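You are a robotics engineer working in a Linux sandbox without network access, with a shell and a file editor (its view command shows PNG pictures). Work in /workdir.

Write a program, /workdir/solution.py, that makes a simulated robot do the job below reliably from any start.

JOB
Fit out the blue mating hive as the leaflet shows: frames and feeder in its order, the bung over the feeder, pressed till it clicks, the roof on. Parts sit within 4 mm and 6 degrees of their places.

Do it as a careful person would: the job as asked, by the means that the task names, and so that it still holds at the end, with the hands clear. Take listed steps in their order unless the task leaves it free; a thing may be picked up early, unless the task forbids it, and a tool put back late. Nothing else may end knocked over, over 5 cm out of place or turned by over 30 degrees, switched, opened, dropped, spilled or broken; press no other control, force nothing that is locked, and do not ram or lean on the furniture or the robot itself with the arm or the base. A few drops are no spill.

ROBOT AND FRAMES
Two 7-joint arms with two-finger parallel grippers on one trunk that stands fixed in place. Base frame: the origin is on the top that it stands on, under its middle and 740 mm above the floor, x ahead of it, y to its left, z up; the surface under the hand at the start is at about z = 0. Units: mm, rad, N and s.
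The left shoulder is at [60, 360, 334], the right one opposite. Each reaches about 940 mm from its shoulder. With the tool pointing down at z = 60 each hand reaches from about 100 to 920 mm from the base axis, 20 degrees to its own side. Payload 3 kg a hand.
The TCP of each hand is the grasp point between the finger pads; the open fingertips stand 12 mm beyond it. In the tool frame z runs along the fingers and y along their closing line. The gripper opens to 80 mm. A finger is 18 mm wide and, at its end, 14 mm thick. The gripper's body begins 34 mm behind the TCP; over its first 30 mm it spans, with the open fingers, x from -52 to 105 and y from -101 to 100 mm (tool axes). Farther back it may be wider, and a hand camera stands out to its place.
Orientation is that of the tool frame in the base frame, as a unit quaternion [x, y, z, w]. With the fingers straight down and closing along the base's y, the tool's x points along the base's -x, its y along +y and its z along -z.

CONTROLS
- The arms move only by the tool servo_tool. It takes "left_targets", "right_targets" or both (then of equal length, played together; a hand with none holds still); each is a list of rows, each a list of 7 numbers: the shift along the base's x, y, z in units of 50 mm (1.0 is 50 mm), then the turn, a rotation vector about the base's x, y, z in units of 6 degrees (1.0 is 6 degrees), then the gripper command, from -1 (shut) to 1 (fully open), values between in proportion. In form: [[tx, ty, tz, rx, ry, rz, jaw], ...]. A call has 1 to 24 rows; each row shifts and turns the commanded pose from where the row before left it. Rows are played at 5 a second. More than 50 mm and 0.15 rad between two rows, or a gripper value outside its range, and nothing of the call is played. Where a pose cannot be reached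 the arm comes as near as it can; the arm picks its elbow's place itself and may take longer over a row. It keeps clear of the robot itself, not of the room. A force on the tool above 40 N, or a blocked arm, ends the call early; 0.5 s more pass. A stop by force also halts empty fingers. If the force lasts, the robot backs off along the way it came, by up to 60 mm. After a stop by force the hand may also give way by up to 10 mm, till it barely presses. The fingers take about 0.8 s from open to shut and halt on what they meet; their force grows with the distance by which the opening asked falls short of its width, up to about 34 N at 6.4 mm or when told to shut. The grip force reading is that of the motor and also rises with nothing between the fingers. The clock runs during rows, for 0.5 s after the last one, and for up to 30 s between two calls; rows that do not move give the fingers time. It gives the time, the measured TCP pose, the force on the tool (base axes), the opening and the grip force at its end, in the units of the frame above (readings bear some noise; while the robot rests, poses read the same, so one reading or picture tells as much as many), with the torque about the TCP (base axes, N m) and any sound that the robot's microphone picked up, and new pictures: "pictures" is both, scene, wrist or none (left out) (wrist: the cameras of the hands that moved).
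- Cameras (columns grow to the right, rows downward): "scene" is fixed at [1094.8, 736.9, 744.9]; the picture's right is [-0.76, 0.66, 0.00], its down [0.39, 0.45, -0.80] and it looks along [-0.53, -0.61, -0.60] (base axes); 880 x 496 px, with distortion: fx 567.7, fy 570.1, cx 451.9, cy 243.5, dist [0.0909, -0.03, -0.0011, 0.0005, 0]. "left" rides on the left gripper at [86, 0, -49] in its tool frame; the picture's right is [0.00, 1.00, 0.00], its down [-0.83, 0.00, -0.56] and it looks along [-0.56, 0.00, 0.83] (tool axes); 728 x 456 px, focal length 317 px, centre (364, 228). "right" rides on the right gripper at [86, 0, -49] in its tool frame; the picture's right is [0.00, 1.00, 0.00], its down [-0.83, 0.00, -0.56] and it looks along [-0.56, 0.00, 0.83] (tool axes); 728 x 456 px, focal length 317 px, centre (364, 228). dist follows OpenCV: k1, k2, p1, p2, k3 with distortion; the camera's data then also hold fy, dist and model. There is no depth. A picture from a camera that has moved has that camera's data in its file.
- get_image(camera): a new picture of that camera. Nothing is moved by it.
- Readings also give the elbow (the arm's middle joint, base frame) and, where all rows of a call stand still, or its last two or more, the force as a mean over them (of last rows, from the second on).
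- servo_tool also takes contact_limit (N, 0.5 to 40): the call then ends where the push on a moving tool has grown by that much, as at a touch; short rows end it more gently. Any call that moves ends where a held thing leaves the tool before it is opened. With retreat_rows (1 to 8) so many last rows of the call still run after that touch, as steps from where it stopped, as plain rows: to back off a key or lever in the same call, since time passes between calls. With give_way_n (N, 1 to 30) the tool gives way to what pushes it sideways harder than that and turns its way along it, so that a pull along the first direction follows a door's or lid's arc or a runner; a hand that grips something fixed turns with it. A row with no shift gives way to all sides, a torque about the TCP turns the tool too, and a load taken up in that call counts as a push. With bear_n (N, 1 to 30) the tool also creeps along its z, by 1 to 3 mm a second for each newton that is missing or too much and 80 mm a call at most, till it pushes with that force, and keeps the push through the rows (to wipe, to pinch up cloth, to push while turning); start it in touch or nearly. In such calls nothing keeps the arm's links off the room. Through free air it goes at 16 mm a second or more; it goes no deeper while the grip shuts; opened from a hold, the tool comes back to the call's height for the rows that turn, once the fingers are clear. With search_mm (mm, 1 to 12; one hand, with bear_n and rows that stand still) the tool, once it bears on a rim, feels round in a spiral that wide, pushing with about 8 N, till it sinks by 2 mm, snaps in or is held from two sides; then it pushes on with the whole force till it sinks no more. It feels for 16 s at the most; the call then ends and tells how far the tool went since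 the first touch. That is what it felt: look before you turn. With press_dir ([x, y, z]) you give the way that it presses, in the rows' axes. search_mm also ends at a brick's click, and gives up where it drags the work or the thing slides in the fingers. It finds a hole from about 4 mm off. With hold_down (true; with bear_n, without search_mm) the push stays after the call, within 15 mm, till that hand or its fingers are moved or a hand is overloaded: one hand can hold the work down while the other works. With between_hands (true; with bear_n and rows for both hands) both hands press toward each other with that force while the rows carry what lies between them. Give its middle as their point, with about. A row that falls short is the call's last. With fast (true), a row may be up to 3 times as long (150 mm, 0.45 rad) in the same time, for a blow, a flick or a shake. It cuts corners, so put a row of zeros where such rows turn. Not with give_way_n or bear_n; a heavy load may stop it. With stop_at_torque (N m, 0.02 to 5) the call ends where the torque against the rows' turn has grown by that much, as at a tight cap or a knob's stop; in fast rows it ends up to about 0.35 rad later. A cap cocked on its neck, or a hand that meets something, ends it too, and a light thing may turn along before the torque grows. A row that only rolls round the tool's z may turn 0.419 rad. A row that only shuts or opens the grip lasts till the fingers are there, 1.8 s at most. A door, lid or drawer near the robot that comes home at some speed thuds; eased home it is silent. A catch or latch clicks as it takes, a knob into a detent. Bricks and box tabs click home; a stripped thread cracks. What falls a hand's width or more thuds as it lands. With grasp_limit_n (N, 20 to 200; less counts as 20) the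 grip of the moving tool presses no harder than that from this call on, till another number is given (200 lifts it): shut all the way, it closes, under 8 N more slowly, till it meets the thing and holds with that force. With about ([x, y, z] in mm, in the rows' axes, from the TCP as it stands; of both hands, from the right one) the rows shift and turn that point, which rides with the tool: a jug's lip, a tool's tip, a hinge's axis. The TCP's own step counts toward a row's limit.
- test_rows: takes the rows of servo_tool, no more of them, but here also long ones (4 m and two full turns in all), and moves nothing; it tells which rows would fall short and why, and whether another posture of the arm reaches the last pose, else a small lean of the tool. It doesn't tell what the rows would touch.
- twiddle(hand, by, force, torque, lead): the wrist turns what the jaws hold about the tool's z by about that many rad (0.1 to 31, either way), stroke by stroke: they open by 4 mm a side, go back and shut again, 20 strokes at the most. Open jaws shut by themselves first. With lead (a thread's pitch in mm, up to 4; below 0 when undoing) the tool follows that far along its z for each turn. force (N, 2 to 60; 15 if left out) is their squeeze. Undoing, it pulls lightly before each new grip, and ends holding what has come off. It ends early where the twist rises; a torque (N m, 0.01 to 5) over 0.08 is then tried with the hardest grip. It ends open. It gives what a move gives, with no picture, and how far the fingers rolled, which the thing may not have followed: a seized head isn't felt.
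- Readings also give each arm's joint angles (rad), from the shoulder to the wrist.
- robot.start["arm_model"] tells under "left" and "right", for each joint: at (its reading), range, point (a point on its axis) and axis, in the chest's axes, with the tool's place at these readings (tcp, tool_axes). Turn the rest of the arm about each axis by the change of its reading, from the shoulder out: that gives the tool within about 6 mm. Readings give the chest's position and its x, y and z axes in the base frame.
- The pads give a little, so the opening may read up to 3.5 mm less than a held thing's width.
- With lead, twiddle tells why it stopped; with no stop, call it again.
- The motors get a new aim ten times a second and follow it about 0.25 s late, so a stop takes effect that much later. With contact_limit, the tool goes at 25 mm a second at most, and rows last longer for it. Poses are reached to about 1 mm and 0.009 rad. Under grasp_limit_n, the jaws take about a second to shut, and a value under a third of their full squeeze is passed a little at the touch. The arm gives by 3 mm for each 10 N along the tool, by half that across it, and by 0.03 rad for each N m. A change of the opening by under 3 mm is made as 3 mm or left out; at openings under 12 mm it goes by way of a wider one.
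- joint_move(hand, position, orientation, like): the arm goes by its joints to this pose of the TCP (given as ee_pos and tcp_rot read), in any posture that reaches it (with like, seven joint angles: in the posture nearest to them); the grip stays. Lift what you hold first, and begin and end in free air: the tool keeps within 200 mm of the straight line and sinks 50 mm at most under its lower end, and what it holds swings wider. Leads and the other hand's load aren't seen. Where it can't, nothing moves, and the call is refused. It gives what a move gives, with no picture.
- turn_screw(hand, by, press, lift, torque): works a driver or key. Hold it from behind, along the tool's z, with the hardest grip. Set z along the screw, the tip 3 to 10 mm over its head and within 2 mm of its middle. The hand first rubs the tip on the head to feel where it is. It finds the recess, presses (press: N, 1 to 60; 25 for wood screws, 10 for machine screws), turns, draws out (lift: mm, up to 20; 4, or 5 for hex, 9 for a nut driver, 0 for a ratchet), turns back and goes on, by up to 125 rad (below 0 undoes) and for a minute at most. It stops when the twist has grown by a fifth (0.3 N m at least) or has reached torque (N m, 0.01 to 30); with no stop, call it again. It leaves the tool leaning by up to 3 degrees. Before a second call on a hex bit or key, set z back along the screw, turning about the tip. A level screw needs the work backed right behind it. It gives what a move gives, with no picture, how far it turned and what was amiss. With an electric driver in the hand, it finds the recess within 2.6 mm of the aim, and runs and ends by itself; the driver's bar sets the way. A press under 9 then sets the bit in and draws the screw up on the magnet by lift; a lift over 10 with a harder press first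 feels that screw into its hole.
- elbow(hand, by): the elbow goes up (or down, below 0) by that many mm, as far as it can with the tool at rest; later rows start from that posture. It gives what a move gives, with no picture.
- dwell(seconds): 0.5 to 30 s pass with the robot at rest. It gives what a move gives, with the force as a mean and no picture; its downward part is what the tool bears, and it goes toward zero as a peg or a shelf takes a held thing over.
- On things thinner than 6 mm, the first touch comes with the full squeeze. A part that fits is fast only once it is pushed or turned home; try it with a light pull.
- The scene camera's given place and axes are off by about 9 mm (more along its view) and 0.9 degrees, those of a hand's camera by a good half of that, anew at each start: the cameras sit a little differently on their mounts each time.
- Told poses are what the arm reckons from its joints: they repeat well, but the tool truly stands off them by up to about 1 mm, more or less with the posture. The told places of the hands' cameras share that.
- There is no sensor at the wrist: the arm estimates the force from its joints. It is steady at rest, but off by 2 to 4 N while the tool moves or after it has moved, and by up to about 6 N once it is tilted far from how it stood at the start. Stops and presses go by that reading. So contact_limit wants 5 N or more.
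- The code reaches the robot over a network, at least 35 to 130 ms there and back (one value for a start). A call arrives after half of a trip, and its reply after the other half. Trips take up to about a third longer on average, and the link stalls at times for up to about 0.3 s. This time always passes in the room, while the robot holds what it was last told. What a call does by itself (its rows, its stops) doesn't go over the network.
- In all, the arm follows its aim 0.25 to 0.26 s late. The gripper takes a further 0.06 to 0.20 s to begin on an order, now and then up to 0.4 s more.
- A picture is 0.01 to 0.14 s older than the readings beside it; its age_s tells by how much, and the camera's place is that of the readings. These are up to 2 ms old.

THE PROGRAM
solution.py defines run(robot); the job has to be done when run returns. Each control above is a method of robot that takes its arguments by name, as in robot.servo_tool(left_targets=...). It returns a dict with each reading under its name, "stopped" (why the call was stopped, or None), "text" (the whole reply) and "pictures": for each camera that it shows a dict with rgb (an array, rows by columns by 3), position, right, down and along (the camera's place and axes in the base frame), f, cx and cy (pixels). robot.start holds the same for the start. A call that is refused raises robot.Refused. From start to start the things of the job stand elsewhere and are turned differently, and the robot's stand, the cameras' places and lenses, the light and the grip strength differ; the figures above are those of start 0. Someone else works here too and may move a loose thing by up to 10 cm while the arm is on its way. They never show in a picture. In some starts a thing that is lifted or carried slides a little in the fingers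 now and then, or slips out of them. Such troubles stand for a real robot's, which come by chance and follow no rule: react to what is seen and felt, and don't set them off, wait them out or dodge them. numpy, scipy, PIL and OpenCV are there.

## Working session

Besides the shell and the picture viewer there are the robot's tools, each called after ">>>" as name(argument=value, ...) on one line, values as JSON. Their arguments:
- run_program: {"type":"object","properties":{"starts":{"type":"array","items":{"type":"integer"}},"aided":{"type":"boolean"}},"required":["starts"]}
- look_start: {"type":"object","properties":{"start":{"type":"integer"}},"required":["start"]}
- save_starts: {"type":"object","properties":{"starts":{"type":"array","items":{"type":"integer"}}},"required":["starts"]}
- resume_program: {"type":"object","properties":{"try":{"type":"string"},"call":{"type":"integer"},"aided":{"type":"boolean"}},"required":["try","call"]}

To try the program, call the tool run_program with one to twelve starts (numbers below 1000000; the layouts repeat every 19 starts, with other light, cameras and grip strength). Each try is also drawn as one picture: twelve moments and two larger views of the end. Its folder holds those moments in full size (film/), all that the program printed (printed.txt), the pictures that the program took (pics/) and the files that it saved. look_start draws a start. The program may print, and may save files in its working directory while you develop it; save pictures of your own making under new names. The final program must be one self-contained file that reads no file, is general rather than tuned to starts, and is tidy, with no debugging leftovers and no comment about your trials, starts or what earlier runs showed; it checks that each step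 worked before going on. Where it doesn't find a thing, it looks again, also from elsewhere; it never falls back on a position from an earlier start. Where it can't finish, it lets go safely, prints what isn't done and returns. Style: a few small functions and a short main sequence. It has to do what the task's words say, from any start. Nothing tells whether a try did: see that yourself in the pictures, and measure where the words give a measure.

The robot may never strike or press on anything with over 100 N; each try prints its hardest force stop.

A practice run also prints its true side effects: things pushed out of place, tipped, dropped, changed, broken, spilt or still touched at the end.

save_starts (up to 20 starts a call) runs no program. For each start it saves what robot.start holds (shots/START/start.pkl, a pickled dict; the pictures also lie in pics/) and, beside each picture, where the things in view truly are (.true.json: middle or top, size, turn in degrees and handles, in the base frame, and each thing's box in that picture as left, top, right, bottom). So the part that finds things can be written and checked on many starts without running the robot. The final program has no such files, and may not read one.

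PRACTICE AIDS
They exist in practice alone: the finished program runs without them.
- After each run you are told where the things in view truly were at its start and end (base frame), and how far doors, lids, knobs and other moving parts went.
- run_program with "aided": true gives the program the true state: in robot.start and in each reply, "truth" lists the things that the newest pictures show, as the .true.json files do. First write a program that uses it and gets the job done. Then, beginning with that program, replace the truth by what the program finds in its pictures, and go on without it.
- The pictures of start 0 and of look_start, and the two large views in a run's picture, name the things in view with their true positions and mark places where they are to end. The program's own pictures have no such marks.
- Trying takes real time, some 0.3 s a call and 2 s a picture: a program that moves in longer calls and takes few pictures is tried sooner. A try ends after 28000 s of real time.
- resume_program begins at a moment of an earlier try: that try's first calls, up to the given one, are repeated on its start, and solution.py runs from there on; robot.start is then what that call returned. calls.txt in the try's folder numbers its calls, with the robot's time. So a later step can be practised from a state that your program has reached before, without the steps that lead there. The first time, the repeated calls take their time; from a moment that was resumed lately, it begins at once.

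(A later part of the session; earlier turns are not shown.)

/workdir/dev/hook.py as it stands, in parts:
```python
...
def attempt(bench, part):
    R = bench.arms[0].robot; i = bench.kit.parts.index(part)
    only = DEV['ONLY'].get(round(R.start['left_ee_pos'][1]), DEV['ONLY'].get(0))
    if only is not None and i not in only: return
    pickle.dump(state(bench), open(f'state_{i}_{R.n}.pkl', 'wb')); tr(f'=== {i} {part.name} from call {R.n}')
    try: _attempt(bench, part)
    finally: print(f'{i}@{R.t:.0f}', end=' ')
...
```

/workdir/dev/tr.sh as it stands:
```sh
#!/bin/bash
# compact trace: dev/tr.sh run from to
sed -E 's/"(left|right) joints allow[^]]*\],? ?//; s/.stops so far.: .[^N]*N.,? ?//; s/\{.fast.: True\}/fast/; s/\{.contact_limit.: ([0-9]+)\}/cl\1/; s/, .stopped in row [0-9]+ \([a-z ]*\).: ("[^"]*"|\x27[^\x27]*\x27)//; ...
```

>>> run_program(starts=[38,39,40,41,42,43,44,45,46,47,48,49], aided=true)

```text
start 38: the program ran to its end; ended at 487 s after 290 calls; force stops 1, the hardest at 40 N; side effects: none; picture: runs/010_start38/film.png
truly, at the start (base frame, mm): hive body middle [410.0, -4.0, 79.0], turned 90.0 degrees; floor slide middle [612.0, -42.0, 21.0], turned -97.0 degrees; entrance block middle [620.0, 115.0, 20.0], turned 1.0 degrees; yellow wax frame middle [431.0, 294.0, 69.0], turned 98.0 degrees; brown comb frame middle [441.0, 215.0, 69.0], turned 98.0 degrees; brown comb frame middle [420.0, 374.0, 69.0], turned 98.0 degrees; yellow wax frame middle [414.0, 413.0, 69.0], turned 98.0 degrees; yellow wax frame middle [436.0, 255.0, 69.0], turned 98.0 degrees; frame feeder middle [425.0, 334.0, 69.0], turned 98.0 degrees; crown board middle [601.0, 441.0, 24.0], turned 90.0 degrees; queen cage middle [628.0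, -197.0, 46.0], turned -175.0 degrees; hive roof middle [536.0, -438.0, 49.0], turned -76.0 degrees; cork bung middle [488.0, -191.0, 32.0], turned 90.0 degrees; right hive board middle [517.0, 326.0, 54.0], turned 98.0 degrees; stone dish middle [420.0, 750.0, 146.0], turned 166.0 degrees; front hive board middle [600.0, 2.0, 5.0], turned 90.0 degrees
truly, at the end (base frame, mm): hive body middle [410.0, -4.0, 79.0], turned 91.0 degrees; floor slide middle [437.0, -4.0, 31.0], turned 91.0 degrees; entrance block middle [483.0, 67.0, 54.0], turned 91.0 degrees; crown board middle [401.0, -4.0, 164.0], turned 91.0 degrees; queen cage middle [402.0, -41.0, 142.0], turned -89.0 degrees; hive roof middle [401.0, -3.0, 184.0], turned -89.0 degrees; cork bung middle [400.0, 86.0, 162.0], turned 123.0 degrees; new carrot seed tin middle [230.0, 730.0, 141.0], turned 106.0 degrees; stone dish middle [420.0, 750.0, 146.0], turned 166.0 degrees; new spinach seed tin middle [230.0, 782.0, 141.0], turned 88.0 degrees; new squash seed tin middle [230.0, 834.0, 141.0], turned 85.0 degrees
0@121 1@154 2@183 3@203 4@226 5@250 6@271 7@294 Trying again, as the crown board does not find its seat.
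8@384 9@417 10@451 11@483

start 39: the program ran to its end; ended at 419 s after 258 calls; force stops 0; side effects: none; picture: runs/010_start39/film.png
truly, at the start (base frame, mm): hive body middle [392.0, 190.0, 79.0], turned 92.0 degrees; floor slide middle [591.0, 166.0, 21.0], turned -6.0 degrees; entrance block middle [610.0, 309.0, 20.0], turned 84.0 degrees; yellow wax frame middle [389.0, 513.0, 69.0], turned 87.0 degrees; brown comb frame middle [385.0, 434.0, 69.0], turned 87.0 degrees; brown comb frame middle [393.0, 593.0, 69.0], turned 87.0 degrees; yellow wax frame middle [395.0, 633.0, 69.0], turned 87.0 degrees; yellow wax frame middle [387.0, 474.0, 69.0], turned 87.0 degrees; frame feeder middle [391.0, 553.0, 69.0], turned 87.0 degrees; crown board middle [570.0, 525.0, 24.0], turned 87.0 degrees; queen cage middle [632.0, -1.0, 46.0], turned -128.0 degrees; hive roof middle [571.0, -252.0, 49.0], turned 139.0 degrees; cork bung middle [473.0, -29.0, 32.0], turned 96.0 degrees; right hive board middle [480.0, 529.0, 54.0], turned 87.0 degrees; front hive board middle [595.0, 212.0, 5.0], turned 84.0 degrees; left hive board middle [524.0, -132.0, 33.0], turned 96.0 degrees
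truly, at the end (base frame, mm): hive body middle [391.0, 190.0, 79.0], turned 92.0 degrees; floor slide middle [418.0, 192.0, 31.0], turned 92.0 degrees; entrance block middle [462.0, 263.0, 54.0], turned 92.0 degrees; crown board middle [382.0, 190.0, 164.0], turned 92.0 degrees; queen cage middle [383.0, 153.0, 142.0], turned -88.0 degrees; hive roof middle [381.0, 191.0, 184.0], turned 92.0 degrees; cork bung middle [379.0, 279.0, 162.0], turned 67.0 degrees; right hive board middle [480.0, 529.0, 54.0], turned 87.0 degrees; new carrot seed tin middle [230.0, 930.0, 141.0], turned 106.0 degrees
0@137 1@163 2@187 3@210 4@230 5@252 6@272 7@296 8@318 9@342 10@380 11@415

start 40: the program ran to its end; ended at 552 s after 343 calls; force stops 0; side effects: none; picture: runs/010_start40/film.png
truly, at the start (base frame, mm): hive body middle [416.0, -93.0, 79.0], turned 90.0 degrees; floor slide middle [612.0, -145.0, 21.0], turned 2.0 degrees; entrance block middle [612.0, -1.0, 20.0], turned 92.0 degrees; yellow wax frame middle [394.0, 207.0, 69.0], turned 92.0 degrees; brown comb frame middle [397.0, 127.0, 69.0], turned 92.0 degrees; brown comb frame middle [392.0, 287.0, 69.0], turned 92.0 degrees; yellow wax frame middle [391.0, 327.0, 69.0], turned 92.0 degrees; yellow wax frame middle [395.0, 167.0, 69.0], turned 92.0 degrees; frame feeder middle [393.0, 247.0, 69.0], turned 92.0 degrees; crown board middle [602.0, 291.0, 24.0], turned 98.0 degrees; queen cage middle [649.0, -331.0, 46.0], turned 85.0 degrees; hive roof middle [494.0, -543.0, 49.0], turned 94.0 degrees; cork bung middle [486.0, -342.0, 32.0], turned 96.0 degrees; front hive board middle [611.0, -99.0, 5.0], turned 92.0 degrees; stone dish middle [420.0, 650.0, 146.0], turned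 166.0 degrees; right hive board middle [484.0, 230.0, 54.0], turned 92.0 degrees
truly, at the end (base frame, mm): hive body middle [414.0, -93.0, 79.0], turned 91.0 degrees; floor slide middle [441.0, -92.0, 31.0], turned 91.0 degrees; entrance block middle [488.0, -22.0, 54.0], turned 91.0 degrees; brown comb frame middle [406.0, -147.0, 103.0], turned 91.0 degrees; frame feeder middle [404.0, -3.0, 103.0], turned 91.0 degrees; crown board middle [406.0, -94.0, 164.0], turned 91.0 degrees; hive roof middle [404.0, -92.0, 184.0], turned 91.0 degrees; cork bung middle [405.0, -4.0, 162.0], turned 120.0 degrees; stone dish middle [420.0, 650.0, 146.0], turned 166.0 degrees; hive leaflet middle [235.0, -414.0, 133.0], turned 91.0 degrees
0@145 1@177 2@198 3@219 4@240 5@261 6@282 7@304 Trying again, as the crown board does not find its seat.
8@395 Trying again, as the queen cage does not find its seat.
9@492 10@521 11@548

start 41: the program ran to its end; ended at 514 s after 318 calls; force stops 0; side effects: none; picture: runs/010_start41/film.png
truly, at the start (base frame, mm): hive body middle [401.0, 215.0, 79.0], turned 90.0 degrees; floor slide middle [598.0, 139.0, 21.0], turned -175.0 degrees; entrance block middle [602.0, 287.0, 20.0], turned 90.0 degrees; yellow wax frame middle [404.0, 503.0, 69.0], turned 108.0 degrees; brown comb frame middle [429.0, 427.0, 69.0], turned 108.0 degrees; brown comb frame middle [379.0, 579.0, 69.0], turned 108.0 degrees; yellow wax frame middle [367.0, 617.0, 69.0], turned 108.0 degrees; yellow wax frame middle [417.0, 465.0, 69.0], turned 108.0 degrees; frame feeder middle [392.0, 541.0, 69.0], turned 108.0 degrees; crown board middle [569.0, 578.0, 24.0], turned 108.0 degrees; queen cage middle [621.0, -26.0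, 46.0], turned 69.0 degrees; hive roof middle [527.0, -187.0, 49.0], turned -169.0 degrees; cork bung middle [458.0, -45.0, 32.0], turned 101.0 degrees; front hive board middle [597.0, 189.0, 5.0], turned 90.0 degrees; right hive board middle [483.0, 550.0, 54.0], turned 108.0 degrees; left hive board middle [519.0, -143.0, 33.0], turned 101.0 degrees
truly, at the end (base frame, mm): hive body middle [399.0, 216.0, 79.0], turned 91.0 degrees; floor slide middle [426.0, 217.0, 31.0], turned 91.0 degrees; entrance block middle [472.0, 288.0, 54.0], turned 91.0 degrees; hive roof middle [390.0, 215.0, 184.0], turned -89.0 degrees; right hive board middle [483.0, 550.0, 54.0], turned 108.0 degrees; new carrot seed tin middle [230.0, 930.0, 141.0], turned 106.0 degrees
0@133 1@159 2@183 3@206 4@226 5@246 Trying again, as the yellow frame slipped out.
6@284 7@311 Trying again, as the crown board does not find its seat.
8@394 9@419 10@452 Trying again, as the roof slipped out.
11@510

start 42: the program ran to its end; ended at 473 s after 299 calls; force stops 2, the hardest at 40 N; side effects: none; picture: runs/010_start42/film.png
truly, at the start (base frame, mm): hive body middle [383.0, 235.0, 79.0], turned 88.0 degrees; floor slide middle [639.0, 157.0, 21.0], turned 107.0 degrees; entrance block middle [605.0, 312.0, 20.0], turned 92.0 degrees; yellow wax frame middle [391.0, 501.0, 69.0], turned 91.0 degrees; brown comb frame middle [392.0, 421.0, 69.0], turned 91.0 degrees; brown comb frame middle [389.0, 581.0, 69.0], turned 91.0 degrees; yellow wax frame middle [389.0, 621.0, 69.0], turned 91.0 degrees; yellow wax frame middle [391.0, 461.0, 69.0], turned 91.0 degrees; frame feeder middle [390.0, 541.0, 69.0], turned 91.0 degrees; crown board middle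 [546.0, 569.0, 24.0], turned -87.0 degrees; queen cage middle [598.0, -153.0, 46.0], turned -56.0 degrees; hive roof middle [444.0, -260.0, 49.0], turned 94.0 degrees; cork bung middle [439.0, -51.0, 32.0], turned 94.0 degrees; front hive board middle [604.0, 214.0, 5.0], turned 92.0 degrees; left hive board middle [486.0, -156.0, 33.0], turned 94.0 degrees; right hive board middle [480.0, 522.0, 54.0], turned 91.0 degrees
truly, at the end (base frame, mm): hive body middle [385.0, 234.0, 79.0], turned 89.0 degrees; floor slide middle [412.0, 233.0, 31.0], turned 89.0 degrees; entrance block middle [460.0, 303.0, 54.0], turned 89.0 degrees; hive roof middle [376.0, 234.0, 184.0], turned 89.0 degrees; right hive board middle [480.0, 522.0, 54.0], turned 91.0 degrees; new carrot seed tin middle [230.0, 930.0, 141.0], turned 106.0 degrees
0@103 1@128 2@152 Trying again, as the brown frame slipped out.
Trying again, as the left arm was held up.
Trying again, as the left arm was held up.
3@270 4@291 5@314 6@335 7@357 8@384 9@410 10@442 11@470

start 43: the program ran to its end; ended at 810 s after 482 calls; force stops 4, the hardest at 42 N; side effects: none; picture: runs/010_start43/film.png
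truly, at the start (base frame, mm): hive body middle [307.0, 277.0, 79.0], turned 179.0 degrees; floor slide middle [580.0, 168.0, 21.0], turned -10.0 degrees; entrance block middle [647.0, 302.0, 20.0], turned -157.0 degrees; yellow wax frame middle [401.0, 504.0, 69.0], turned 90.0 degrees; brown comb frame middle [400.0, 424.0, 69.0], turned 90.0 degrees; brown comb frame middle [401.0, 584.0, 69.0], turned 90.0 degrees; yellow wax frame middle [402.0, 624.0, 69.0], turned 90.0 degrees; yellow wax frame middle [401.0, 464.0, 69.0], turned 90.0 degrees; frame feeder middle [401.0, 544.0, 69.0], turned 90.0 degrees; crown board middle [603.0, 520.0, 24.0], turned 96.0 degrees; queen cage middle [568.0, -49.0, 50.0], turned 93.0 degrees; hive roof middle [526.0, -203.0, 49.0], turned -177.0 degrees; cork bung middle [478.0, -54.0, 32.0], turned 93.0 degrees; right hive board middle [491.0, 523.0, 54.0], turned 90.0 degrees; front hive board middle [588.0, 213.0, 5.0], turned 80.0 degrees
truly, at the end (base frame, mm): hive body middle [386.0, 248.0, 79.0], turned 91.0 degrees; floor slide middle [413.0, 248.0, 31.0], turned 91.0 degrees; entrance block middle [459.0, 319.0, 54.0], turned 91.0 degrees; frame feeder middle [376.0, 337.0, 103.0], turned 91.0 degrees; crown board middle [377.0, 248.0, 164.0], turned 91.0 degrees; queen cage middle [378.0, 212.0, 142.0], turned 91.0 degrees; hive roof middle [526.0, -203.0, 49.0], turned -177.0 degrees; cork bung middle [477.0, -54.0, 37.0], turned 104.0 degrees; right hive board middle [491.0, 523.0, 54.0], turned 90.0 degrees; new carrot seed tin middle [230.0, 930.0, 141.0], turned 106.0 degrees
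0@199 1@225 2@247 Trying again, as the left arm was held up.
Trying again, as the left arm was held up.
Trying again, as the brown frame slipped out.
3@374 4@393 5@414 6@435 7@457 8@478 9@514 Trying again, as the bung did not click.
Trying again, as the bung does not find its seat.
Trying again, as the bung does not find its seat.
Trying again, as the bung does not find its seat.
Trying again, as the bung does not find its seat.
Trying again, as the bung does not find its seat.
10@797 Stopped, as the bung would not go into its place. Not fitted: bung, roof

start 44: the program ran to its end; ended at 505 s after 316 calls; force stops 1, the hardest at 40 N; side effects: none; picture: runs/010_start44/film.png
truly, at the start (base frame, mm): hive body middle [412.0, 247.0, 79.0], turned 88.0 degrees; floor slide middle [608.0, 133.0, 21.0], turned 2.0 degrees; entrance block middle [629.0, 294.0, 20.0], turned -12.0 degrees; yellow wax frame middle [398.0, 549.0, 69.0], turned 95.0 degrees; brown comb frame middle [405.0, 469.0, 69.0], turned 95.0 degrees; brown comb frame middle [391.0, 629.0, 69.0], turned 95.0 degrees; yellow wax frame middle [388.0, 668.0, 69.0], turned 95.0 degrees; yellow wax frame middle [401.0, 509.0, 69.0], turned 95.0 degrees; frame feeder middle [395.0, 589.0, 69.0], turned 95.0 degrees; crown board middle [576.0, 584.0, 24.0], turned 95.0 degrees; queen cage middle [579.0, -31.0, 50.0], turned 94.0 degrees; hive roof middle [596.0, -260.0, 49.0], turned 128.0 degrees; cork bung middle [489.0, -38.0, 32.0], turned 94.0 degrees; left hive board middle [537.0, -142.0, 33.0], turned 94.0 degrees; hive leaflet middle [219.0, -68.0, 133.0], turned 88.0 degrees; front hive board middle [606.0, 179.0, 5.0], turned 92.0 degrees
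truly, at the end (base frame, mm): hive body middle [413.0, 246.0, 79.0], turned 90.0 degrees; floor slide middle [440.0, 245.0, 31.0], turned 90.0 degrees; entrance block middle [488.0, 316.0, 54.0], turned 90.0 degrees; yellow wax frame middle [404.0, 300.0, 103.0], turned 90.0 degrees; brown comb frame middle [403.0, 192.0, 103.0], turned 90.0 degrees; brown comb frame middle [403.0, 228.0, 103.0], turned 90.0 degrees; yellow wax frame middle [404.0, 156.0, 103.0], turned 90.0 degrees; yellow wax frame middle [404.0, 264.0, 103.0], turned 90.0 degrees; frame feeder middle [395.0, 589.0, 69.0], turned 95.0 degrees; crown board middle [576.0, 584.0, 24.0], turned 95.0 degrees; queen cage middle [579.0, -31.0, 50.0], turned 94.0 degrees; hive roof middle [596.0, -260.0, 49.0], turned 128.0 degrees; cork bung middle [489.0, -38.0, 32.0], turned 94.0 degrees; right hive board middle [486.0, 577.0, 54.0], turned 95.0 degrees; new carrot seed tin middle [230.0, 930.0, 141.0], turned 106.0 degrees
0@137 1@162 2@185 Trying again, as the brown frame does not find its seat.
3@254 4@275 5@294 Trying again, as something is in the way of the yellow frame.
Trying again, as the yellow frame is not to be seen.
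Trying again, as the yellow frame is not to be seen.
Trying again, as the yellow frame is not to be seen.
Trying again, as the yellow frame is not to be seen.
6@502 Stopped, as the yellow frame would not go into its place. Not fitted: yellow frame, frame feeder, crown board, queen cage, bung, roof

start 45: the program ran to its end; ended at 409 s after 261 calls; force stops 1, the hardest at 40 N; side effects: none; picture: runs/010_start45/film.png
truly, at the start (base frame, mm): hive body middle [389.0, 218.0, 79.0], turned 91.0 degrees; floor slide middle [619.0, 129.0, 21.0], turned 96.0 degrees; entrance block middle [671.0, 277.0, 20.0], turned -124.0 degrees; yellow wax frame middle [425.0, 494.0, 69.0], turned 101.0 degrees; brown comb frame middle [440.0, 415.0, 69.0], turned 101.0 degrees; brown comb frame middle [410.0, 572.0, 69.0], turned 101.0 degrees; yellow wax frame middle [402.0, 612.0, 69.0], turned 101.0 degrees; yellow wax frame middle [432.0, 454.0, 69.0], turned 101.0 degrees; frame feeder middle [417.0, 533.0, 69.0], turned 101.0 degrees; crown board middle [598.0, 547.0, 24.0], turned 101.0 degrees; queen cage middle [638.0, -107.0, 46.0], turned -90.0 degrees; hive roof middle [519.0, -253.0, 49.0], turned -25.0 degrees; cork bung middle [487.0, -61.0, 32.0], turned 80.0 degrees; left hive board middle [508.0, -175.0, 33.0], turned 80.0 degrees; front hive board middle [599.0, 193.0, 5.0], turned 85.0 degrees; right hive board middle [509.0, 530.0, 54.0], turned 101.0 degrees
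truly, at the end (base frame, mm): hive body middle [386.0, 228.0, 79.0], turned 92.0 degrees; floor slide middle [413.0, 228.0, 31.0], turned 92.0 degrees; entrance block middle [458.0, 300.0, 54.0], turned 92.0 degrees; hive roof middle [378.0, 227.0, 184.0], turned -88.0 degrees; new carrot seed tin middle [230.0, 930.0, 141.0], turned 106.0 degrees
0@113 1@138 2@163 3@184 4@205 5@227 6@247 7@267 8@304 9@328 Trying again, as the left arm was held up.
10@380 11@406

start 46: the program ran to its end; ended at 598 s after 372 calls; force stops 2, the hardest at 40 N; side effects: none; picture: runs/010_start46/film.png
truly, at the start (base frame, mm): hive body middle [371.0, 250.0, 79.0], turned 92.0 degrees; floor slide middle [572.0, 193.0, 21.0], turned -3.0 degrees; entrance block middle [651.0, 331.0, 20.0], turned 83.0 degrees; yellow wax frame middle [348.0, 592.0, 69.0], turned 84.0 degrees; brown comb frame middle [339.0, 513.0, 69.0], turned 84.0 degrees; brown comb frame middle [357.0, 672.0, 69.0], turned 84.0 degrees; yellow wax frame middle [362.0, 712.0, 69.0], turned 84.0 degrees; yellow wax frame middle [344.0, 553.0, 69.0], turned 84.0 degrees; frame feeder middle [353.0, 632.0, 69.0], turned 84.0 degrees; crown board middle [529.0, 592.0, 24.0], turned 84.0 degrees; queen cage middle [604.0, 15.0, 46.0], turned 36.0 degrees; hive roof middle [487.0, -213.0, 49.0], turned 122.0 degrees; cork bung middle [451.0, -5.0, 32.0], turned 92.0 degrees; left hive board middle [495.0, -111.0, 33.0], turned 92.0 degrees; right hive board middle [440.0, 602.0, 54.0], turned 84.0 degrees; hive leaflet middle [198.0, -76.0, 133.0], turned 92.0 degrees
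truly, at the end (base frame, mm): hive body middle [370.0, 250.0, 79.0], turned 93.0 degrees; floor slide middle [397.0, 251.0, 31.0], turned 92.0 degrees; entrance block middle [441.0, 323.0, 54.0], turned 93.0 degrees; yellow wax frame middle [359.0, 303.0, 103.0], turned 93.0 degrees; brown comb frame middle [362.0, 232.0, 103.0], turned 92.0 degrees; brown comb frame middle [364.0, 195.0, 103.0], turned 93.0 degrees; yellow wax frame middle [366.0, 159.0, 103.0], turned 93.0 degrees; yellow wax frame middle [361.0, 267.0, 103.0], turned 93.0 degrees; frame feeder middle [353.0, 632.0, 69.0], turned 84.0 degrees; crown board middle [529.0, 592.0, 24.0], turned 84.0 degrees; queen cage middle [604.0, 15.0, 46.0], turned 36.0 degrees; hive roof middle [487.0, -213.0, 49.0], turned 122.0 degrees; cork bung middle [451.0, -5.0, 32.0], turned 92.0 degrees; right hive board middle [440.0, 602.0, 54.0], turned 84.0 degrees; new carrot seed tin middle [230.0, 930.0, 141.0], turned 106.0 degrees
0@124 1@149 Trying again, as the left arm was held up.
2@209 3@231 Trying again, as the brown frame does not find its seat.
4@309 Trying again, as the left arm was held up.
5@363 Trying again, as something is in the way of the yellow frame.
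Trying again, as the yellow frame is not to be seen.
Trying again, as the yellow frame is not to be seen.
Trying again, as the yellow frame is not to be seen.
Trying again, as the yellow frame is not to be seen.
6@595 Stopped, as the yellow frame would not go into its place. Not fitted: yellow frame, frame feeder, crown board, queen cage, bung, roof

start 47: the program ran to its end; ended at 396 s after 247 calls; force stops 0; side effects: none; picture: runs/010_start47/film.png
truly, at the start (base frame, mm): hive body middle [397.0, 239.0, 79.0], turned 86.0 degrees; floor slide middle [597.0, 101.0, 21.0], turned -176.0 degrees; entrance block middle [645.0, 265.0, 20.0], turned 160.0 degrees; yellow wax frame middle [418.0, 511.0, 69.0], turned 89.0 degrees; brown comb frame middle [417.0, 431.0, 69.0], turned 89.0 degrees; brown comb frame middle [419.0, 591.0, 69.0], turned 89.0 degrees; yellow wax frame middle [420.0, 631.0, 69.0], turned 89.0 degrees; yellow wax frame middle [418.0, 471.0, 69.0], turned 89.0 degrees; frame feeder middle [419.0, 551.0, 69.0], turned 89.0 degrees; crown board middle [598.0, 528.0, 24.0], turned 89.0 degrees; queen cage middle [613.0, -69.0, 46.0], turned -14.0 degrees; hive roof middle [557.0, -217.0, 49.0], turned -172.0 degrees; cork bung middle [434.0, -76.0, 32.0], turned 100.0 degrees; right hive board middle [508.0, 529.0, 54.0], turned 89.0 degrees; left hive board middle [492.0, -176.0, 33.0], turned 100.0 degrees; front hive board middle [598.0, 168.0, 5.0], turned 91.0 degrees
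truly, at the end (base frame, mm): hive body middle [395.0, 239.0, 79.0], turned 86.0 degrees; floor slide middle [422.0, 238.0, 31.0], turned 86.0 degrees; entrance block middle [474.0, 305.0, 54.0], turned 86.0 degrees; hive roof middle [386.0, 239.0, 184.0], turned -94.0 degrees; new carrot seed tin middle [230.0, 930.0, 141.0], turned 106.0 degrees
0@133 1@158 2@182 3@204 4@224 5@246 6@266 7@287 8@309 9@334 10@365 11@393

start 48: the program ran to its end; ended at 392 s after 248 calls; force stops 0; side effects: none; picture: runs/010_start48/film.png
truly, at the start (base frame, mm): hive body middle [396.0, 236.0, 79.0], turned 88.0 degrees; floor slide middle [613.0, 128.0, 21.0], turned 3.0 degrees; entrance block middle [610.0, 272.0, 20.0], turned 93.0 degrees; yellow wax frame middle [414.0, 518.0, 69.0], turned 91.0 degrees; brown comb frame middle [415.0, 438.0, 69.0], turned 91.0 degrees; brown comb frame middle [412.0, 598.0, 69.0], turned 91.0 degrees; yellow wax frame middle [411.0, 638.0, 69.0], turned 91.0 degrees; yellow wax frame middle [414.0, 478.0, 69.0], turned 91.0 degrees; frame feeder middle [413.0, 558.0, 69.0], turned 91.0 degrees; crown board middle [593.0, 542.0, 24.0], turned 91.0 degrees; queen cage middle [627.0, -17.0, 46.0], turned 17.0 degrees; hive roof middle [594.0, -216.0, 47.0], turned -85.0 degrees; cork bung middle [457.0, -31.0, 32.0], turned 93.0 degrees; right hive board middle [503.0, 540.0, 54.0], turned 91.0 degrees; left hive board middle [503.0, -137.0, 33.0], turned 93.0 degrees; front hive board middle [610.0, 174.0, 5.0], turned 93.0 degrees
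truly, at the end (base frame, mm): hive body middle [394.0, 236.0, 79.0], turned 89.0 degrees; floor slide middle [421.0, 236.0, 31.0], turned 89.0 degrees; entrance block middle [470.0, 305.0, 54.0], turned 89.0 degrees; crown board middle [385.0, 236.0, 164.0], turned 89.0 degrees; queen cage middle [384.0, 200.0, 142.0], turned 89.0 degrees; hive roof middle [386.0, 237.0, 184.0], turned -91.0 degrees; cork bung middle [387.0, 326.0, 162.0], turned 120.0 degrees; right hive board middle [503.0, 540.0, 54.0], turned 91.0 degrees; new carrot seed tin middle [230.0, 930.0, 141.0], turned 106.0 degrees
0@135 1@158 2@182 3@202 4@223 5@243 6@262 7@284 8@305 9@328 10@356 11@388

start 49: the program ran to its end; ended at 578 s after 372 calls; force stops 0; side effects: none; picture: runs/010_start49/film.png
truly, at the start (base frame, mm): hive body middle [404.0, 12.0, 79.0], turned 91.0 degrees; floor slide middle [615.0, -55.0, 21.0], turned 1.0 degrees; entrance block middle [617.0, 89.0, 20.0], turned 91.0 degrees; yellow wax frame middle [391.0, 339.0, 69.0], turned 75.0 degrees; brown comb frame middle [371.0, 262.0, 69.0], turned 75.0 degrees; brown comb frame middle [412.0, 417.0, 69.0], turned 75.0 degrees; yellow wax frame middle [422.0, 455.0, 69.0], turned 75.0 degrees; yellow wax frame middle [381.0, 300.0, 69.0], turned 75.0 degrees; frame feeder middle [402.0, 378.0, 69.0], turned 75.0 degrees; crown board middle [571.0, 313.0, 24.0], turned 75.0 degrees; queen cage middle [644.0, -215.0, 46.0], turned -75.0 degrees; hive roof middle [474.0, -453.0, 49.0], turned -78.0 degrees; cork bung middle [473.0, -242.0, 32.0], turned 91.0 degrees; front hive board middle [614.0, -9.0, 5.0], turned 91.0 degrees; right hive board middle [484.0, 336.0, 54.0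], turned 75.0 degrees; left hive board middle [514.0, -350.0, 33.0], turned 91.0 degrees
truly, at the end (base frame, mm): hive body middle [405.0, 12.0, 79.0], turned 92.0 degrees; floor slide middle [432.0, 12.0, 31.0], turned 92.0 degrees; entrance block middle [477.0, 84.0, 54.0], turned 92.0 degrees; crown board middle [395.0, 11.0, 164.0], turned 92.0 degrees; queen cage middle [396.0, -26.0, 142.0], turned -88.0 degrees; hive roof middle [396.0, 12.0, 184.0], turned -88.0 degrees; cork bung middle [392.0, 100.0, 162.0], turned 120.0 degrees; new carrot seed tin middle [230.0, 730.0, 141.0], turned 106.0 degrees; stone dish middle [420.0, 750.0, 146.0], turned 166.0 degrees; new spinach seed tin middle [230.0, 782.0, 141.0], turned 88.0 degrees; new squash seed tin middle [230.0, 834.0, 141.0], turned 85.0 degrees
0@140 1@172 2@194 Trying again, as the brown frame does not find its seat.
3@271 Trying again, as the brown frame does not find its seat.
4@339 5@359 6@382 7@408 Trying again, as the crown board does not find its seat.
8@481 9@509 10@544 11@574
```

```bash
cd /workdir && export OMP_NUM_THREADS=1 && python3 v/t40.py 010 | sed 's/010_start//; s/stopped in row/r/; s/(left hand)//; s/\.0//g' | cut -c1-150
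```

```text
38 40 (grip 39) entrance block moved [ 8. -0. 22.] tilt 0 -> 0 w 12 [620, 114, 20] rows 3 None
38 41 (grip 39) entrance block moved [-128. -122.   31.] tilt 0 -> 0 w 12 [620, 114, 20] rows 24 None
38 44 (grip 39) entrance block moved [22. -1. -9.] tilt 0 -> 0 w 12 [620, 114, 20] rows 3 None
38 46 (grip 39) entrance block moved [ 7. -0. -0.] tilt 0 -> 0 w 12 [620, 114, 20] rows 2 None
38 47 (grip 39) entrance block moved [ 9. -1. -4.] tilt 0 -> 0 w 12 [620, 114, 20] rows 8 None
38 49 (grip 39) entrance block moved [ 88.   0. -31.] tilt 0 -> 0 w 12 [620, 114, 20] rows 24 None
38 50 (grip 39) entrance block moved [15. -0. -5.] tilt 0 -> 0 w 12 [620, 114, 20] rows 4 None
38 267 (grip 257) cork bung moved [-2.  0. -3.] tilt 1 -> 0 w 32.5 [400, 85, 162] rows 8 None
41 154 (grip 152) yellow wax frame moved [-10.  34. 150.] tilt 0 -> 4 w 0 [400, 512, 72] rows 13 r 5 : the held t
41 164 (grip 163) yellow wax frame moved [-0.  4.  1.] tilt 3 -> 5 w 17.3 [401, 506, 94] rows 5 None
41 293 (grip 291) hive roof moved [ -1.   1. 166.] tilt 0 -> 0 w 0 [527, -188, 49] rows 19 r 4 : the held t
42 93 (grip 92) brown comb frame moved [ 2. -7. 21.] tilt 4 -> 2 w 0 [390, 419, 71] rows 5 r 5 : the held t
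43 59 (grip 58) entrance block moved [ 8. -0. 17.] tilt 0 -> 18 w 10.6 [644, 309, 27] rows 3 None
43 62 (grip 58) entrance block moved [-3. -0. -4.] tilt 14 -> 0 w 10.7 [639, 435, 28] rows 16 r 14 : the force
43 206 (grip 205) brown comb frame moved [ 0.  0. 24.] tilt 0 -> 1 w 0 [402, 583, 69] rows 3 r 3 : the held t
43 219 (grip 215) brown comb frame moved [-1. -1.  4.] tilt 0 -> 0 w 17.1 [378, 194, 123] rows 7 None
43 364 (grip 338) cork bung moved [ 1. -0. -4.] tilt 24 -> 24 w 33.1 [373, 338, 171] rows 9 r 9 : the force 
43 429 (grip 427) cork bung moved [-0.  0.  6.] tilt 24 -> 23 w 32.5 [370, 338, 213] rows 18 None
43 432 (grip 427) cork bung moved [0. 0. 4.] tilt 23 -> 22 w 32.3 [476, -54, 53] rows 19 None
47 122 (grip 121) brown comb frame moved [-0. -4.  1.] tilt 2 -> 5 w 17.3 [417, 435, 92] rows 5 None
48 40 (grip 39) queen cage moved [ 5.  1. 23.] tilt 0 -> 0 w 12 [627, -17, 46] rows 3 None
48 41 (grip 39) queen cage moved [-77.   7.  54.] tilt 0 -> 0 w 12 [627, -17, 46] rows 8 None
48 42 (grip 39) queen cage moved [-14.   1. -52.] tilt 0 -> 0 w 12 [627, -17, 46] rows 23 None
48 108 (grip 107) brown comb frame moved [-1. -3.  1.] tilt 2 -> 6 w 17.4 [415, 443, 92] rows 5 None
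```

```bash
cd /workdir && for r in 38 40 41 42 43 44 45 46 49; do echo "== $r"; W=210 dev/tr.sh 010_start$r | grep -E "stopped|===" | grep -v "push_home\|set_down>feel" | sed -E "s/ t[0-9]+ / /; s/'stopped': //; s/ from call//" | awk '/===/{h=$0;next}{if(h){print h;h=""};print}' | cut -c1-170; done
```

```text
== 38
=== 8 crown board 170
#182 insert>feel l6 cl9 [401.5 13.4 175.5 0.5 0.2 -1.1] F [-0.3 -1 1.1] w 15.7 {"r6 TOUCH"}
#183 insert>feel l3 cl9 [400.8 13.9 175.5 0.8 0.2 -0.7] F [-0.1 0 -0.1] w 15.7 {"r3 TOUCH"}
#184 insert>feel l3 cl12 [401 13.4 175.6 0.8 0.1 -0.2] F [0.2 1.1 0.9] w 15.8 {"r3 TOUCH"}
#188 insert>feel l7 cl9 [401 15.1 176.1 0.9 1 0.1] F [-0.6 -1.4 -0.2] w 15.7 {'r7 the force on the tool passed its limit at 40 N (the readings are from after the stop)'}
#192 insert>feel l7 cl9 [401.9 12.4 175.8 0.8 -1.9 -0.7] F [-3.1 -2.1 -0.1] w 15.8 {"r7 TOUCH"}
#196 insert>feel l6 cl9 [400.4 12.4 175.9 0.8 -2.1 -0.6] F [0.7 -0.7 1.2] w 15.8 {"r6 TOUCH"}
#200 insert>feel l7 cl9 [401.9 13.6 175.9 0.7 -1.9 0.2] F [-0.7 -1.4 -1.8] w 15.7 {"r6 TOUCH"}
#222 insert>feel l3 cl9 [401.7 15.8 177.6 0.8 -0.2 1] F [-1.5 -0.6 2.5] w 15.7 {"r2 TOUCH"}
#223 insert>feel l3 cl12 [401.8 15.4 177.7 0.7 0 0.7] F [-0.5 -1.1 0.4] w 15.7 {"r3 TOUCH"}
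=== 9 queen cage 230
#243 insert>feel r8 cl9 [404.6 -40.7 229 -179.2 0.8 0] F [0.8 1.8 -0.5] w 12.3 {"r7 TOUCH"}
#248 insert>feel r12 cl9 [403.2 -40.2 177 -179.2 0.6 0.2] F [-2.1 1 0.9] w 12.3 {"r12 TOUCH"}
=== 10 bung 251
#265 insert>feel l3 cl9 [401.6 85.7 176.2 -178.9 -12.9 -0.4] F [-2.2 -0.1 2.3] w 32.6 {"r3 TOUCH"}
== 40
=== 8 crown board 182
#194 insert>feel l7 cl9 [405.1 -75.2 173.1 -179.4 -0.1 0.1] F [-0.2 1.8 1] w 15.7 {"r7 TOUCH"}
#195 insert>feel l3 cl9 [404.7 -74.8 173.1 -178.9 0 0.1] F [-1.3 1.9 3] w 15.7 {"r3 TOUCH"}
#200 insert>feel l7 cl9 [403.7 -73.5 180.2 -179.2 0.1 0.3] F [-0.8 1 2.4] w 15.7 {"r3 TOUCH"}
#204 insert>feel l6 cl9 [406 -74.8 173.1 -179.2 0.1 0.2] F [-3.5 1.4 5.9] w 15.7 {"r6 TOUCH"}
#205 insert>feel l3 cl9 [405.9 -74.8 173.1 -179.2 0.1 0.2] F [-0.8 -0.2 3.5] w 15.7 {"r3 TOUCH"}
#210 insert>feel l7 cl9 [404.2 -75.1 178.1 -179.1 0.1 0.2] F [0.3 -1.2 -2] w 15.7 {"r5 TOUCH"}
#214 insert>feel l7 cl9 [405.3 -72.8 177.8 -179.1 2.1 -0.6] F [-0.6 -1.2 1.7] w 15.7 {"r6 TOUCH"}
=== 9 queen cage 240
#253 insert>feel r8 cl9 [408.6 -129.1 228.1 -178.9 1.6 -1] F [-1.8 -0.1 -0.3] w 12.3 {"r7 TOUCH"}
#257 insert>feel r8 cl9 [408.6 -128.7 228.3 -178.9 1.3 -0.6] F [-1.4 0.1 0.2] w 12.3 {"r7 TOUCH"}
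#261 insert>feel r8 cl9 [410 -130.3 228.2 -178.9 1.6 -0.9] F [0.3 0.2 -1.5] w 12.3 {"r7 TOUCH"}
#265 insert>feel r8 cl9 [407.9 -130 228.1 -178.9 1.6 -1] F [-1 -2.7 -1.8] w 12.3 {"r7 TOUCH"}
#269 insert>feel r8 cl9 [410.4 -128.2 228.2 -179 1.3 -0.8] F [-1.9 -1.1 -1.7] w 12.3 {"r7 TOUCH"}
#290 insert>feel r8 cl9 [409.7 -129.2 229.2 -179.1 0.9 -0.1] F [-1.6 -1.8 -2] w 12.3 {"r7 TOUCH"}
#294 insert>feel r8 cl9 [408.8 -128.4 229.2 -179 0.8 0] F [-2 -0.1 -1.4] w 12.3 {"r7 TOUCH"}
#298 insert>feel r8 cl9 [410.4 -130.5 229.1 -179.2 0.9 0.1] F [-1.6 -0.3 -0.9] w 12.3 {"r7 TOUCH"}
== 41
=== 6 yellow frame 147
#154 insert>travel l13 [401.7 473.8 275.2 16.2 0.5 0.8] F [0.8 -1.5 0] w 0 {'r5 the held thing left the tool', 'heard': 'thud'}
=== 7 frame feeder 173
#185 insert>feel l8 cl9 [387.6 306.2 165.2 1 -1.6 -0.2] F [0 -2 -0.5] w 16.9 {"r3 TOUCH"}
#189 insert>feel l8 cl9 [386.8 306.2 155.9 1.3 0.5 -0.3] F [1.5 -1.5 0.9] w 16.9 {"r8 TOUCH"}
#190 insert>feel l3 cl9 [386.7 305.8 156.2 1.3 -0.1 0.1] F [-2 -0.5 0.4] w 16.9 {"r3 TOUCH"}
=== 8 crown board 194
#206 insert>feel l7 cl9 [390.7 234 178.7 0.9 15.2 -0.1] F [-1 -1.5 0.2] w 15.8 {"r7 TOUCH"}
#207 insert>feel l3 cl9 [390.3 234.4 178.7 0.9 15.2 0] F [-1.1 -1.6 0] w 15.8 {"r3 TOUCH"}
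#208 insert>feel l3 cl12 [390.4 234.1 178.6 0.8 15.6 0] F [-1.6 -2.9 0.1] w 15.8 {"r3 TOUCH"}
#212 insert>feel l6 cl9 [389.4 236.7 182 0.8 18.6 -0.1] F [0.9 -1.7 -0.9] w 15.8 {"r3 TOUCH"}
#216 insert>feel l7 cl9 [390.4 234.7 179.1 1.2 18.6 0.8] F [1.1 -1 0.1] w 15.8 {"r6 TOUCH"}
#220 insert>feel l7 cl9 [390.1 231.7 178 0.3 18.6 -1.5] F [1.8 -3.1 -2.8] w 15.8 {"r7 TOUCH"}
#221 insert>feel l3 cl9 [390.2 231.8 178.1 0.5 18.8 -1.2] F [2.7 -3.1 -1] w 15.8 {"r3 TOUCH"}
#222 insert>feel l3 cl12 [390.2 231.7 178.1 0.6 18.8 -0.8] F [1.4 -3 -0.3] w 15.8 {"r3 TOUCH"}
#226 insert>feel l6 cl9 [392.8 232.6 182 1.5 19.2 0] F [2.5 -4.3 0.2] w 15.8 {"r6 TOUCH"}
=== 9 queen cage 250
#263 insert>feel l12 cl9 [392.3 179 178.6 -179 0.9 0] F [0.8 -2.6 -0.6] w 12.2 {"r12 TOUCH"}
=== 10 bung 266
#279 insert>feel l3 cl9 [390.2 305.9 174.2 31.3 2.6 -0.3] F [-1 -2.7 2.1] w 32.8 {"r3 TOUCH"}
=== 11 roof 284
#293 insert>travel l19 [528.1 -186 249.8 -168.7 -0.1 0.1] F [0.3 -2.3 0.3] w 0 {'r4 the held thing left the tool'}
== 42
=== 3 brown frame 87
#93 take l5 [392 420.6 144.9 0.8 0.5 0.3] F [-1.1 -0.2 -0.3] w 0 {'r5 the held thing left the tool'}
#109 insert>feel l7 cl9 [372.6 181.2 166.5 -1.7 -0.2 -0.1] F [-4.7 0.7 1.4] w 16.9 {"r4 TOUCH"}
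#113 insert>feel l7 cl9 [373.6 181.9 165.6 -1.7 0.1 -0.2] F [-2.9 -0.4 0.1] w 16.9 {"r4 TOUCH"}
#116 insert>move l2 [376.4 181.2 174.2 -1.5 1.4 0.1] F [-1 -1.2 0.2] w 16.9 {'r2 the force on the tool passed its limit at 40 N (the readings are from after the stop)'}
#138 insert>feel l7 cl9 [373 181.5 166.1 -1.4 -0.6 -0.1] F [-5.1 1.3 2.3] w 17.2 {"r3 TOUCH"}
#141 insert>move l2 [376.3 181.4 173.8 -0.9 -0.2 0.2] F [-1 1.2 -0.5] w 17.2 {'r2 the force on the tool passed its limit at 40 N (the readings are from after the stop)'}
=== 5 yellow frame 182
#194 insert>feel l7 cl9 [376 252.1 157.3 -0.8 0.9 0.3] F [-0.7 0.9 1.1] w 17.2 {"r7 TOUCH"}
=== 6 yellow frame 198
#211 insert>feel l2 cl9 [377 288.4 155.8 -0.9 0.8 0.2] F [-0.5 -0.5 0.9] w 16.9 {"r2 TOUCH"}
=== 10 bung 262
#274 insert>feel l8 cl9 [377.7 325 174.3 59.5 2.6 0] F [-2 -0.7 1.7] w 32.5 {"r8 TOUCH"}
#275 insert>feel l3 cl9 [377.7 325.2 174.3 59.5 2.5 0] F [-1.4 0 2.5] w 32.5 {"r3 TOUCH"}
== 43
=== 3 brown frame 134
#146 insert>feel l11 cl9 [374.1 195.7 161.7 0.5 -0.3 -0.2] F [-4 0.7 0.6] w 17.3 {"r6 TOUCH"}
#150 insert>feel l8 cl9 [375.2 195.2 161 0.1 0.9 0] F [-4.7 1.1 2.3] w 17.3 {"r6 TOUCH"}
#154 insert>feel l11 cl9 [379.4 194.4 169 0.7 1 0] F [2.1 1.7 0.7] w 17.3 {"r4 TOUCH"}
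#158 insert>feel l7 cl9 [377 194.3 159.7 0.3 0.9 -0.2] F [-2.8 1 1.8] w 17.3 {"r5 TOUCH"}
#161 insert>move l2 [380.2 195.7 168.8 0.8 1.8 0.2] F [-1.4 1.3 -0.2] w 17.3 {'r2 the force on the tool passed its limit at 40 N (the readings are from after the stop)'}
#183 insert>feel l7 cl9 [374.8 195.4 165.9 0.7 -0.5 -0.2] F [-3.7 0.1 1.2] w 17.1 {"r3 TOUCH"}
#187 insert>feel l7 cl9 [376.5 194.9 165.9 1.1 0.7 0] F [-2.8 1.6 1] w 17.1 {"r5 TOUCH"}
#190 insert>move l2 [379.1 194.4 174.4 1.1 1.8 0.2] F [2.8 -1.6 0] w 17.1 {'r2 the force on the tool passed its limit at 40 N (the readings are from after the stop)'}
#206 take l3 [401.4 582.9 144.9 -0.1 -0.3 -0.2] F [0.7 0.7 -1] w 0 {'r3 the held thing left the tool'}
=== 6 yellow frame 257
#269 insert>feel l7 cl9 [376 302.1 158.8 1 0.3 -0.2] F [0.6 2.3 -0.2] w 17.1 {"r7 TOUCH"}
=== 7 frame feeder 273
#285 insert>feel l8 cl9 [374.1 337.8 156.9 1.4 -0.9 -0.2] F [-1.1 0.9 -1.2] w 17.2 {"r8 TOUCH"}
#286 insert>feel l3 cl9 [374.1 337.8 156.4 1.3 -0.9 -0.2] F [-0.1 0.2 -0.6] w 17.2 {"r3 TOUCH"}
=== 9 queen cage 305
#317 insert>feel l8 cl9 [378.3 210.5 227 -178.6 1.1 0] F [-0.2 0.7 0.2] w 12.2 {"r6 TOUCH"}
#321 insert>feel l8 cl9 [376.6 210.7 224.4 -178.6 1 0] F [-0.8 -1.1 0.2] w 12.2 {"r7 TOUCH"}
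#325 insert>feel l8 cl9 [378.8 209.6 226.6 -178.9 1.1 -0.2] F [0.3 0.5 -0.2] w 12.2 {"r6 TOUCH"}
=== 10 bung 333
#345 insert>feel l7 cl9 [375.2 338.7 179.9 -28.5 3.5 -0.2] F [0 2 0] w 32.5 {"r6 TOUCH"}
#349 insert>feel l7 cl9 [374.4 339.3 180 -28.4 3.6 -0.1] F [1.3 0.4 2] w 32.5 {"r7 TOUCH"}
#353 insert>feel l7 cl9 [375 338.6 179.6 -28.8 3.9 0.1] F [-0.5 -0.2 -0.1] w 32.5 {"r7 TOUCH"}
#354 insert>feel l4 cl9 [374.8 339 179.7 -28.8 3.9 0.1] F [0.6 -0.4 0] w 32.5 {"r4 TOUCH"}
#355 insert>feel l4 cl12 [374.8 339.1 179.7 -28.3 3.5 -0.1] F [-0.5 2.1 0.4] w 32.5 {"r4 TOUCH"}
#359 insert>feel l7 cl9 [372.5 338.2 179.6 -28.6 3.7 0.2] F [0.7 -0.1 0.1] w 32.5 {"r7 TOUCH"}
#360 insert>feel l4 cl9 [372.5 338.2 179.5 -28.6 3.6 0.3] F [0.7 -1.5 -1.1] w 32.5 {"r4 TOUCH"}
#361 insert>feel l4 cl12 [372.7 338.3 178.9 -28.7 3.8 0] F [0.9 -0.1 0.4] w 32.5 {"r4 TOUCH"}
#363 press l17 [375.9 337.4 176.3 -28.9 3.3 0] F [-0.7 2 3.1] w 32.7 {'r5 the force on the tool passed its limit at 42 N (the readings are from after the stop)'}
#364 press l9 [375.9 337 175.8 -29 3.1 -0.1] F [0 -0.3 -1.3] w 33.1 {'r9 the force on the tool passed its limit at 42 N (the readings are from after the stop)'}
== 44
=== 3 brown frame 103
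#115 insert>feel l8 cl9 [401.9 192.8 163.1 -0.9 -0.1 -0.2] F [-4 0.1 1.6] w 17.4 {"r5 TOUCH"}
#119 insert>feel l7 cl9 [403.2 192.5 161.6 -0.8 1.5 0] F [-2.9 1.1 1.1] w 17.4 {"r5 TOUCH"}
#123 insert>feel l11 cl9 [405.9 191.8 168.3 -0.5 1.8 0] F [-1.2 -0.6 1.1] w 17.4 {"r4 TOUCH"}
#127 insert>feel l7 cl9 [404.5 192.1 162 -0.2 3.2 0.2] F [0.3 0.9 0.7] w 17.4 {"r3 TOUCH"}
#131 insert>feel l7 cl9 [406 192.9 161.2 -0.3 3.6 0.1] F [-5.3 1.7 1.8] w 17.4 {"r4 TOUCH"}
#135 put_back>set_down>let_go>release>fingers l1 [407 470.2 122.4 4.7 3.2 -0.4] F [-0.3 0.2 0] w 18.3 {'r1 the force on the tool passed its limit at 40 N (the readings ar
=== 6 yellow frame 186
#205 take>feel l8 cl9 [403 298.8 162.2 179.5 0.3 0] F [0.5 0.6 1.2] w 27 {"r8 TOUCH"}
== 45
=== 8 crown board 170
#183 insert>feel l3 cl9 [377.9 234.9 179 1.5 15.6 0] F [-0.7 0.6 2.6] w 15.8 {"r3 TOUCH"}
#184 insert>feel l3 cl12 [377.4 235.2 178.7 1.5 15.5 0.1] F [-1.1 0.5 1.2] w 15.8 {"r3 TOUCH"}
#188 insert>feel l6 cl9 [376.4 236.1 179.3 2.1 18.6 0.8] F [-1.4 -0.1 2.4] w 15.8 {"r6 TOUCH"}
#192 insert>feel l7 cl9 [378.5 235.1 178.8 1.3 18.5 -0.5] F [-2.3 -0.6 3.1] w 15.8 {"r7 TOUCH"}
#196 insert>feel l7 cl9 [376.1 234.3 175.6 1.4 22.3 -0.4] F [-0.1 0.5 3] w 15.8 {"r7 TOUCH"}
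=== 10 bung 215
#216 take>travel l11 fast [436.8 51.7 169.1 1.2 1.4 1.2] F [-1 -0.9 0.2] w 52.1 {'r7 the force on the tool passed its limit at 40 N (the readings are from after the stop)
#237 insert>feel l2 cl9 [373.3 317.2 174.5 -27.9 2 0.1] F [-1.7 0.6 4.2] w 32.3 {"r2 TOUCH"}
#238 insert>feel l2 cl12 [373.2 317.4 174.5 -28 2 0.1] F [-2 0.5 5.5] w 32.3 {"r2 TOUCH"}
== 46
=== 2 yellow frame 82
#93 insert>move l2 [366.5 159.9 174.1 2.9 1.3 -0.4] F [0.5 -0.1 0.6] w 16.7 {'r2 the force on the tool passed its limit at 40 N (the readings are from after the stop)'}
=== 4 brown frame 132
#144 insert>feel l7 cl9 [361.6 231.9 164.3 2.7 0.2 -0.1] F [-3.2 1.5 2.4] w 17.4 {"r4 TOUCH"}
#148 insert>feel l11 cl9 [362.7 232.7 171.8 2.7 0.2 -0.2] F [0.6 0.1 3.6] w 17.4 {"r3 TOUCH"}
#152 insert>feel l12 cl9 [363.4 231.8 171 2.6 2.6 -0.2] F [0 -0.1 2.1] w 17.4 {"r4 TOUCH"}
#156 insert>feel l7 cl9 [361.5 231.6 162 2.6 2.5 0.1] F [-1.4 -1 2.4] w 17.4 {"r5 TOUCH"}
#160 insert>feel l12 cl9 [363.5 232.6 169.3 2.8 4.8 0] F [-1.8 -0.6 1.1] w 17.4 {"r4 TOUCH"}
=== 5 yellow frame 189
#200 insert>move l2 [363 267.5 174.3 2.4 0.6 0.1] F [1.4 0.9 0.4] w 16.7 {'r2 the force on the tool passed its limit at 40 N (the readings are from after the stop)'}
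=== 6 yellow frame 224
#236 insert>feel l7 cl9 [355.9 303.3 162.6 2.7 -0.1 0] F [-0.6 0.7 -0.1] w 16.7 {"r5 TOUCH"}
#247 take>feel l8 cl9 [360.1 303.5 161.8 -176.8 -0.5 0.3] F [1 1 1.8] w 26.6 {"r8 TOUCH"}
== 49
=== 3 brown frame 105
#117 insert>feel l7 cl9 [394.8 -42.5 164.5 1 0 -0.1] F [-3.7 -1.1 1.5] w 17.4 {"r4 TOUCH"}
#121 insert>feel l8 cl9 [395.1 -42.7 163.9 1.4 0.6 0.2] F [-1.7 0.1 1.3] w 17.4 {"r6 TOUCH"}
#125 insert>feel l7 cl9 [396.2 -43.5 164.4 1.1 3.1 0] F [-5 0.3 2] w 17.4 {"r4 TOUCH"}
#129 insert>feel l7 cl9 [394.8 -43.3 157.7 1.7 5.6 -0.1] F [-0.7 -0.2 1.3] w 17.4 {"r7 TOUCH"}
#130 insert>feel l3 cl9 [394.8 -43.3 157.7 1.6 5.6 -0.2] F [-0.9 0 1.3] w 17.4 {"r3 TOUCH"}
#131 insert>feel l3 cl12 [394.8 -43.4 157.6 1.7 5.6 -0.1] F [0 -0.6 1.1] w 17.4 {"r3 TOUCH"}
#135 insert>feel l8 cl9 [397.3 -42.7 164.3 1.6 7.7 0] F [-4.3 -0.6 2.3] w 17.4 {"r5 TOUCH"}
=== 4 brown frame 159
#171 insert>feel l7 cl9 [395 -7.3 164.7 1.8 0 0.3] F [-4.9 0.4 2.2] w 17.4 {"r4 TOUCH"}
#175 insert>feel l8 cl9 [395.3 -6.8 163.6 1.8 0 0.2] F [-4.5 0.6 2.1] w 17.4 {"r5 TOUCH"}
#179 insert>feel l11 cl9 [397.5 -8.3 171.6 1.9 1.4 -0.1] F [-0.6 1.3 1.3] w 17.4 {"r4 TOUCH"}
#183 insert>feel l7 cl9 [395.8 -7.5 163 2 1.8 0.1] F [-0.5 1.6 1.1] w 17.4 {"r4 TOUCH"}
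#187 insert>feel l11 cl9 [397.6 -6.1 170.4 1.9 4.1 0] F [-0.7 1.2 -1.4] w 17.4 {"r4 TOUCH"}
=== 6 yellow frame 226
#239 insert>feel l2 cl9 [393.8 64.5 156 1.9 0.3 0.1] F [0.1 -0.3 2.1] w 16.7 {"r2 TOUCH"}
=== 7 frame feeder 242
#254 insert>feel l8 cl9 [393.9 100.6 163.6 1.9 -0.9 -0.2] F [-1.6 1.6 -0.9] w 17.2 {"r4 TOUCH"}
#258 insert>feel l7 cl9 [393.4 101.4 156.5 1.7 0.2 0.2] F [-1.3 -0.9 1.4] w 17.2 {"r7 TOUCH"}
#259 insert>feel l4 cl9 [393.4 101.4 156.5 1.7 0 0.2] F [-0.8 -0.8 1.4] w 17.2 {"r4 TOUCH"}
#260 insert>feel l4 cl12 [393.7 101.4 155 1.7 -0.2 -0.3] F [-3 -1.6 -0.4] w 17.2 {"r4 TOUCH"}
=== 8 crown board 263
#275 insert>feel l7 cl9 [395 29.6 178.5 1.9 15.4 0.3] F [0.2 -0.2 -1.5] w 15.6 {"r7 TOUCH"}
#279 insert>feel l7 cl9 [394 30.4 182 1.9 15.3 0] F [-0.5 0.4 0.8] w 15.6 {"r4 TOUCH"}
#283 insert>feel l6 cl9 [397.5 25.8 181.8 1.7 15.1 0] F [-1.5 1.4 0.4] w 15.6 {"r6 TOUCH"}
#287 insert>feel l7 cl9 [394.7 25.2 181.9 1.9 15.2 0] F [-0.6 1.1 0.5] w 15.6 {"r6 TOUCH"}
#291 insert>feel l6 cl9 [397.9 26.6 181.9 1.6 15.2 0.2] F [-2.1 0.9 1.2] w 15.6 {"r6 TOUCH"}
=== 10 bung 333
#347 insert>feel l3 cl9 [392.4 99.8 174.2 -118.4 2.5 0.3] F [0.2 0.9 0.7] w 32.3 {"r3 TOUCH"}
```

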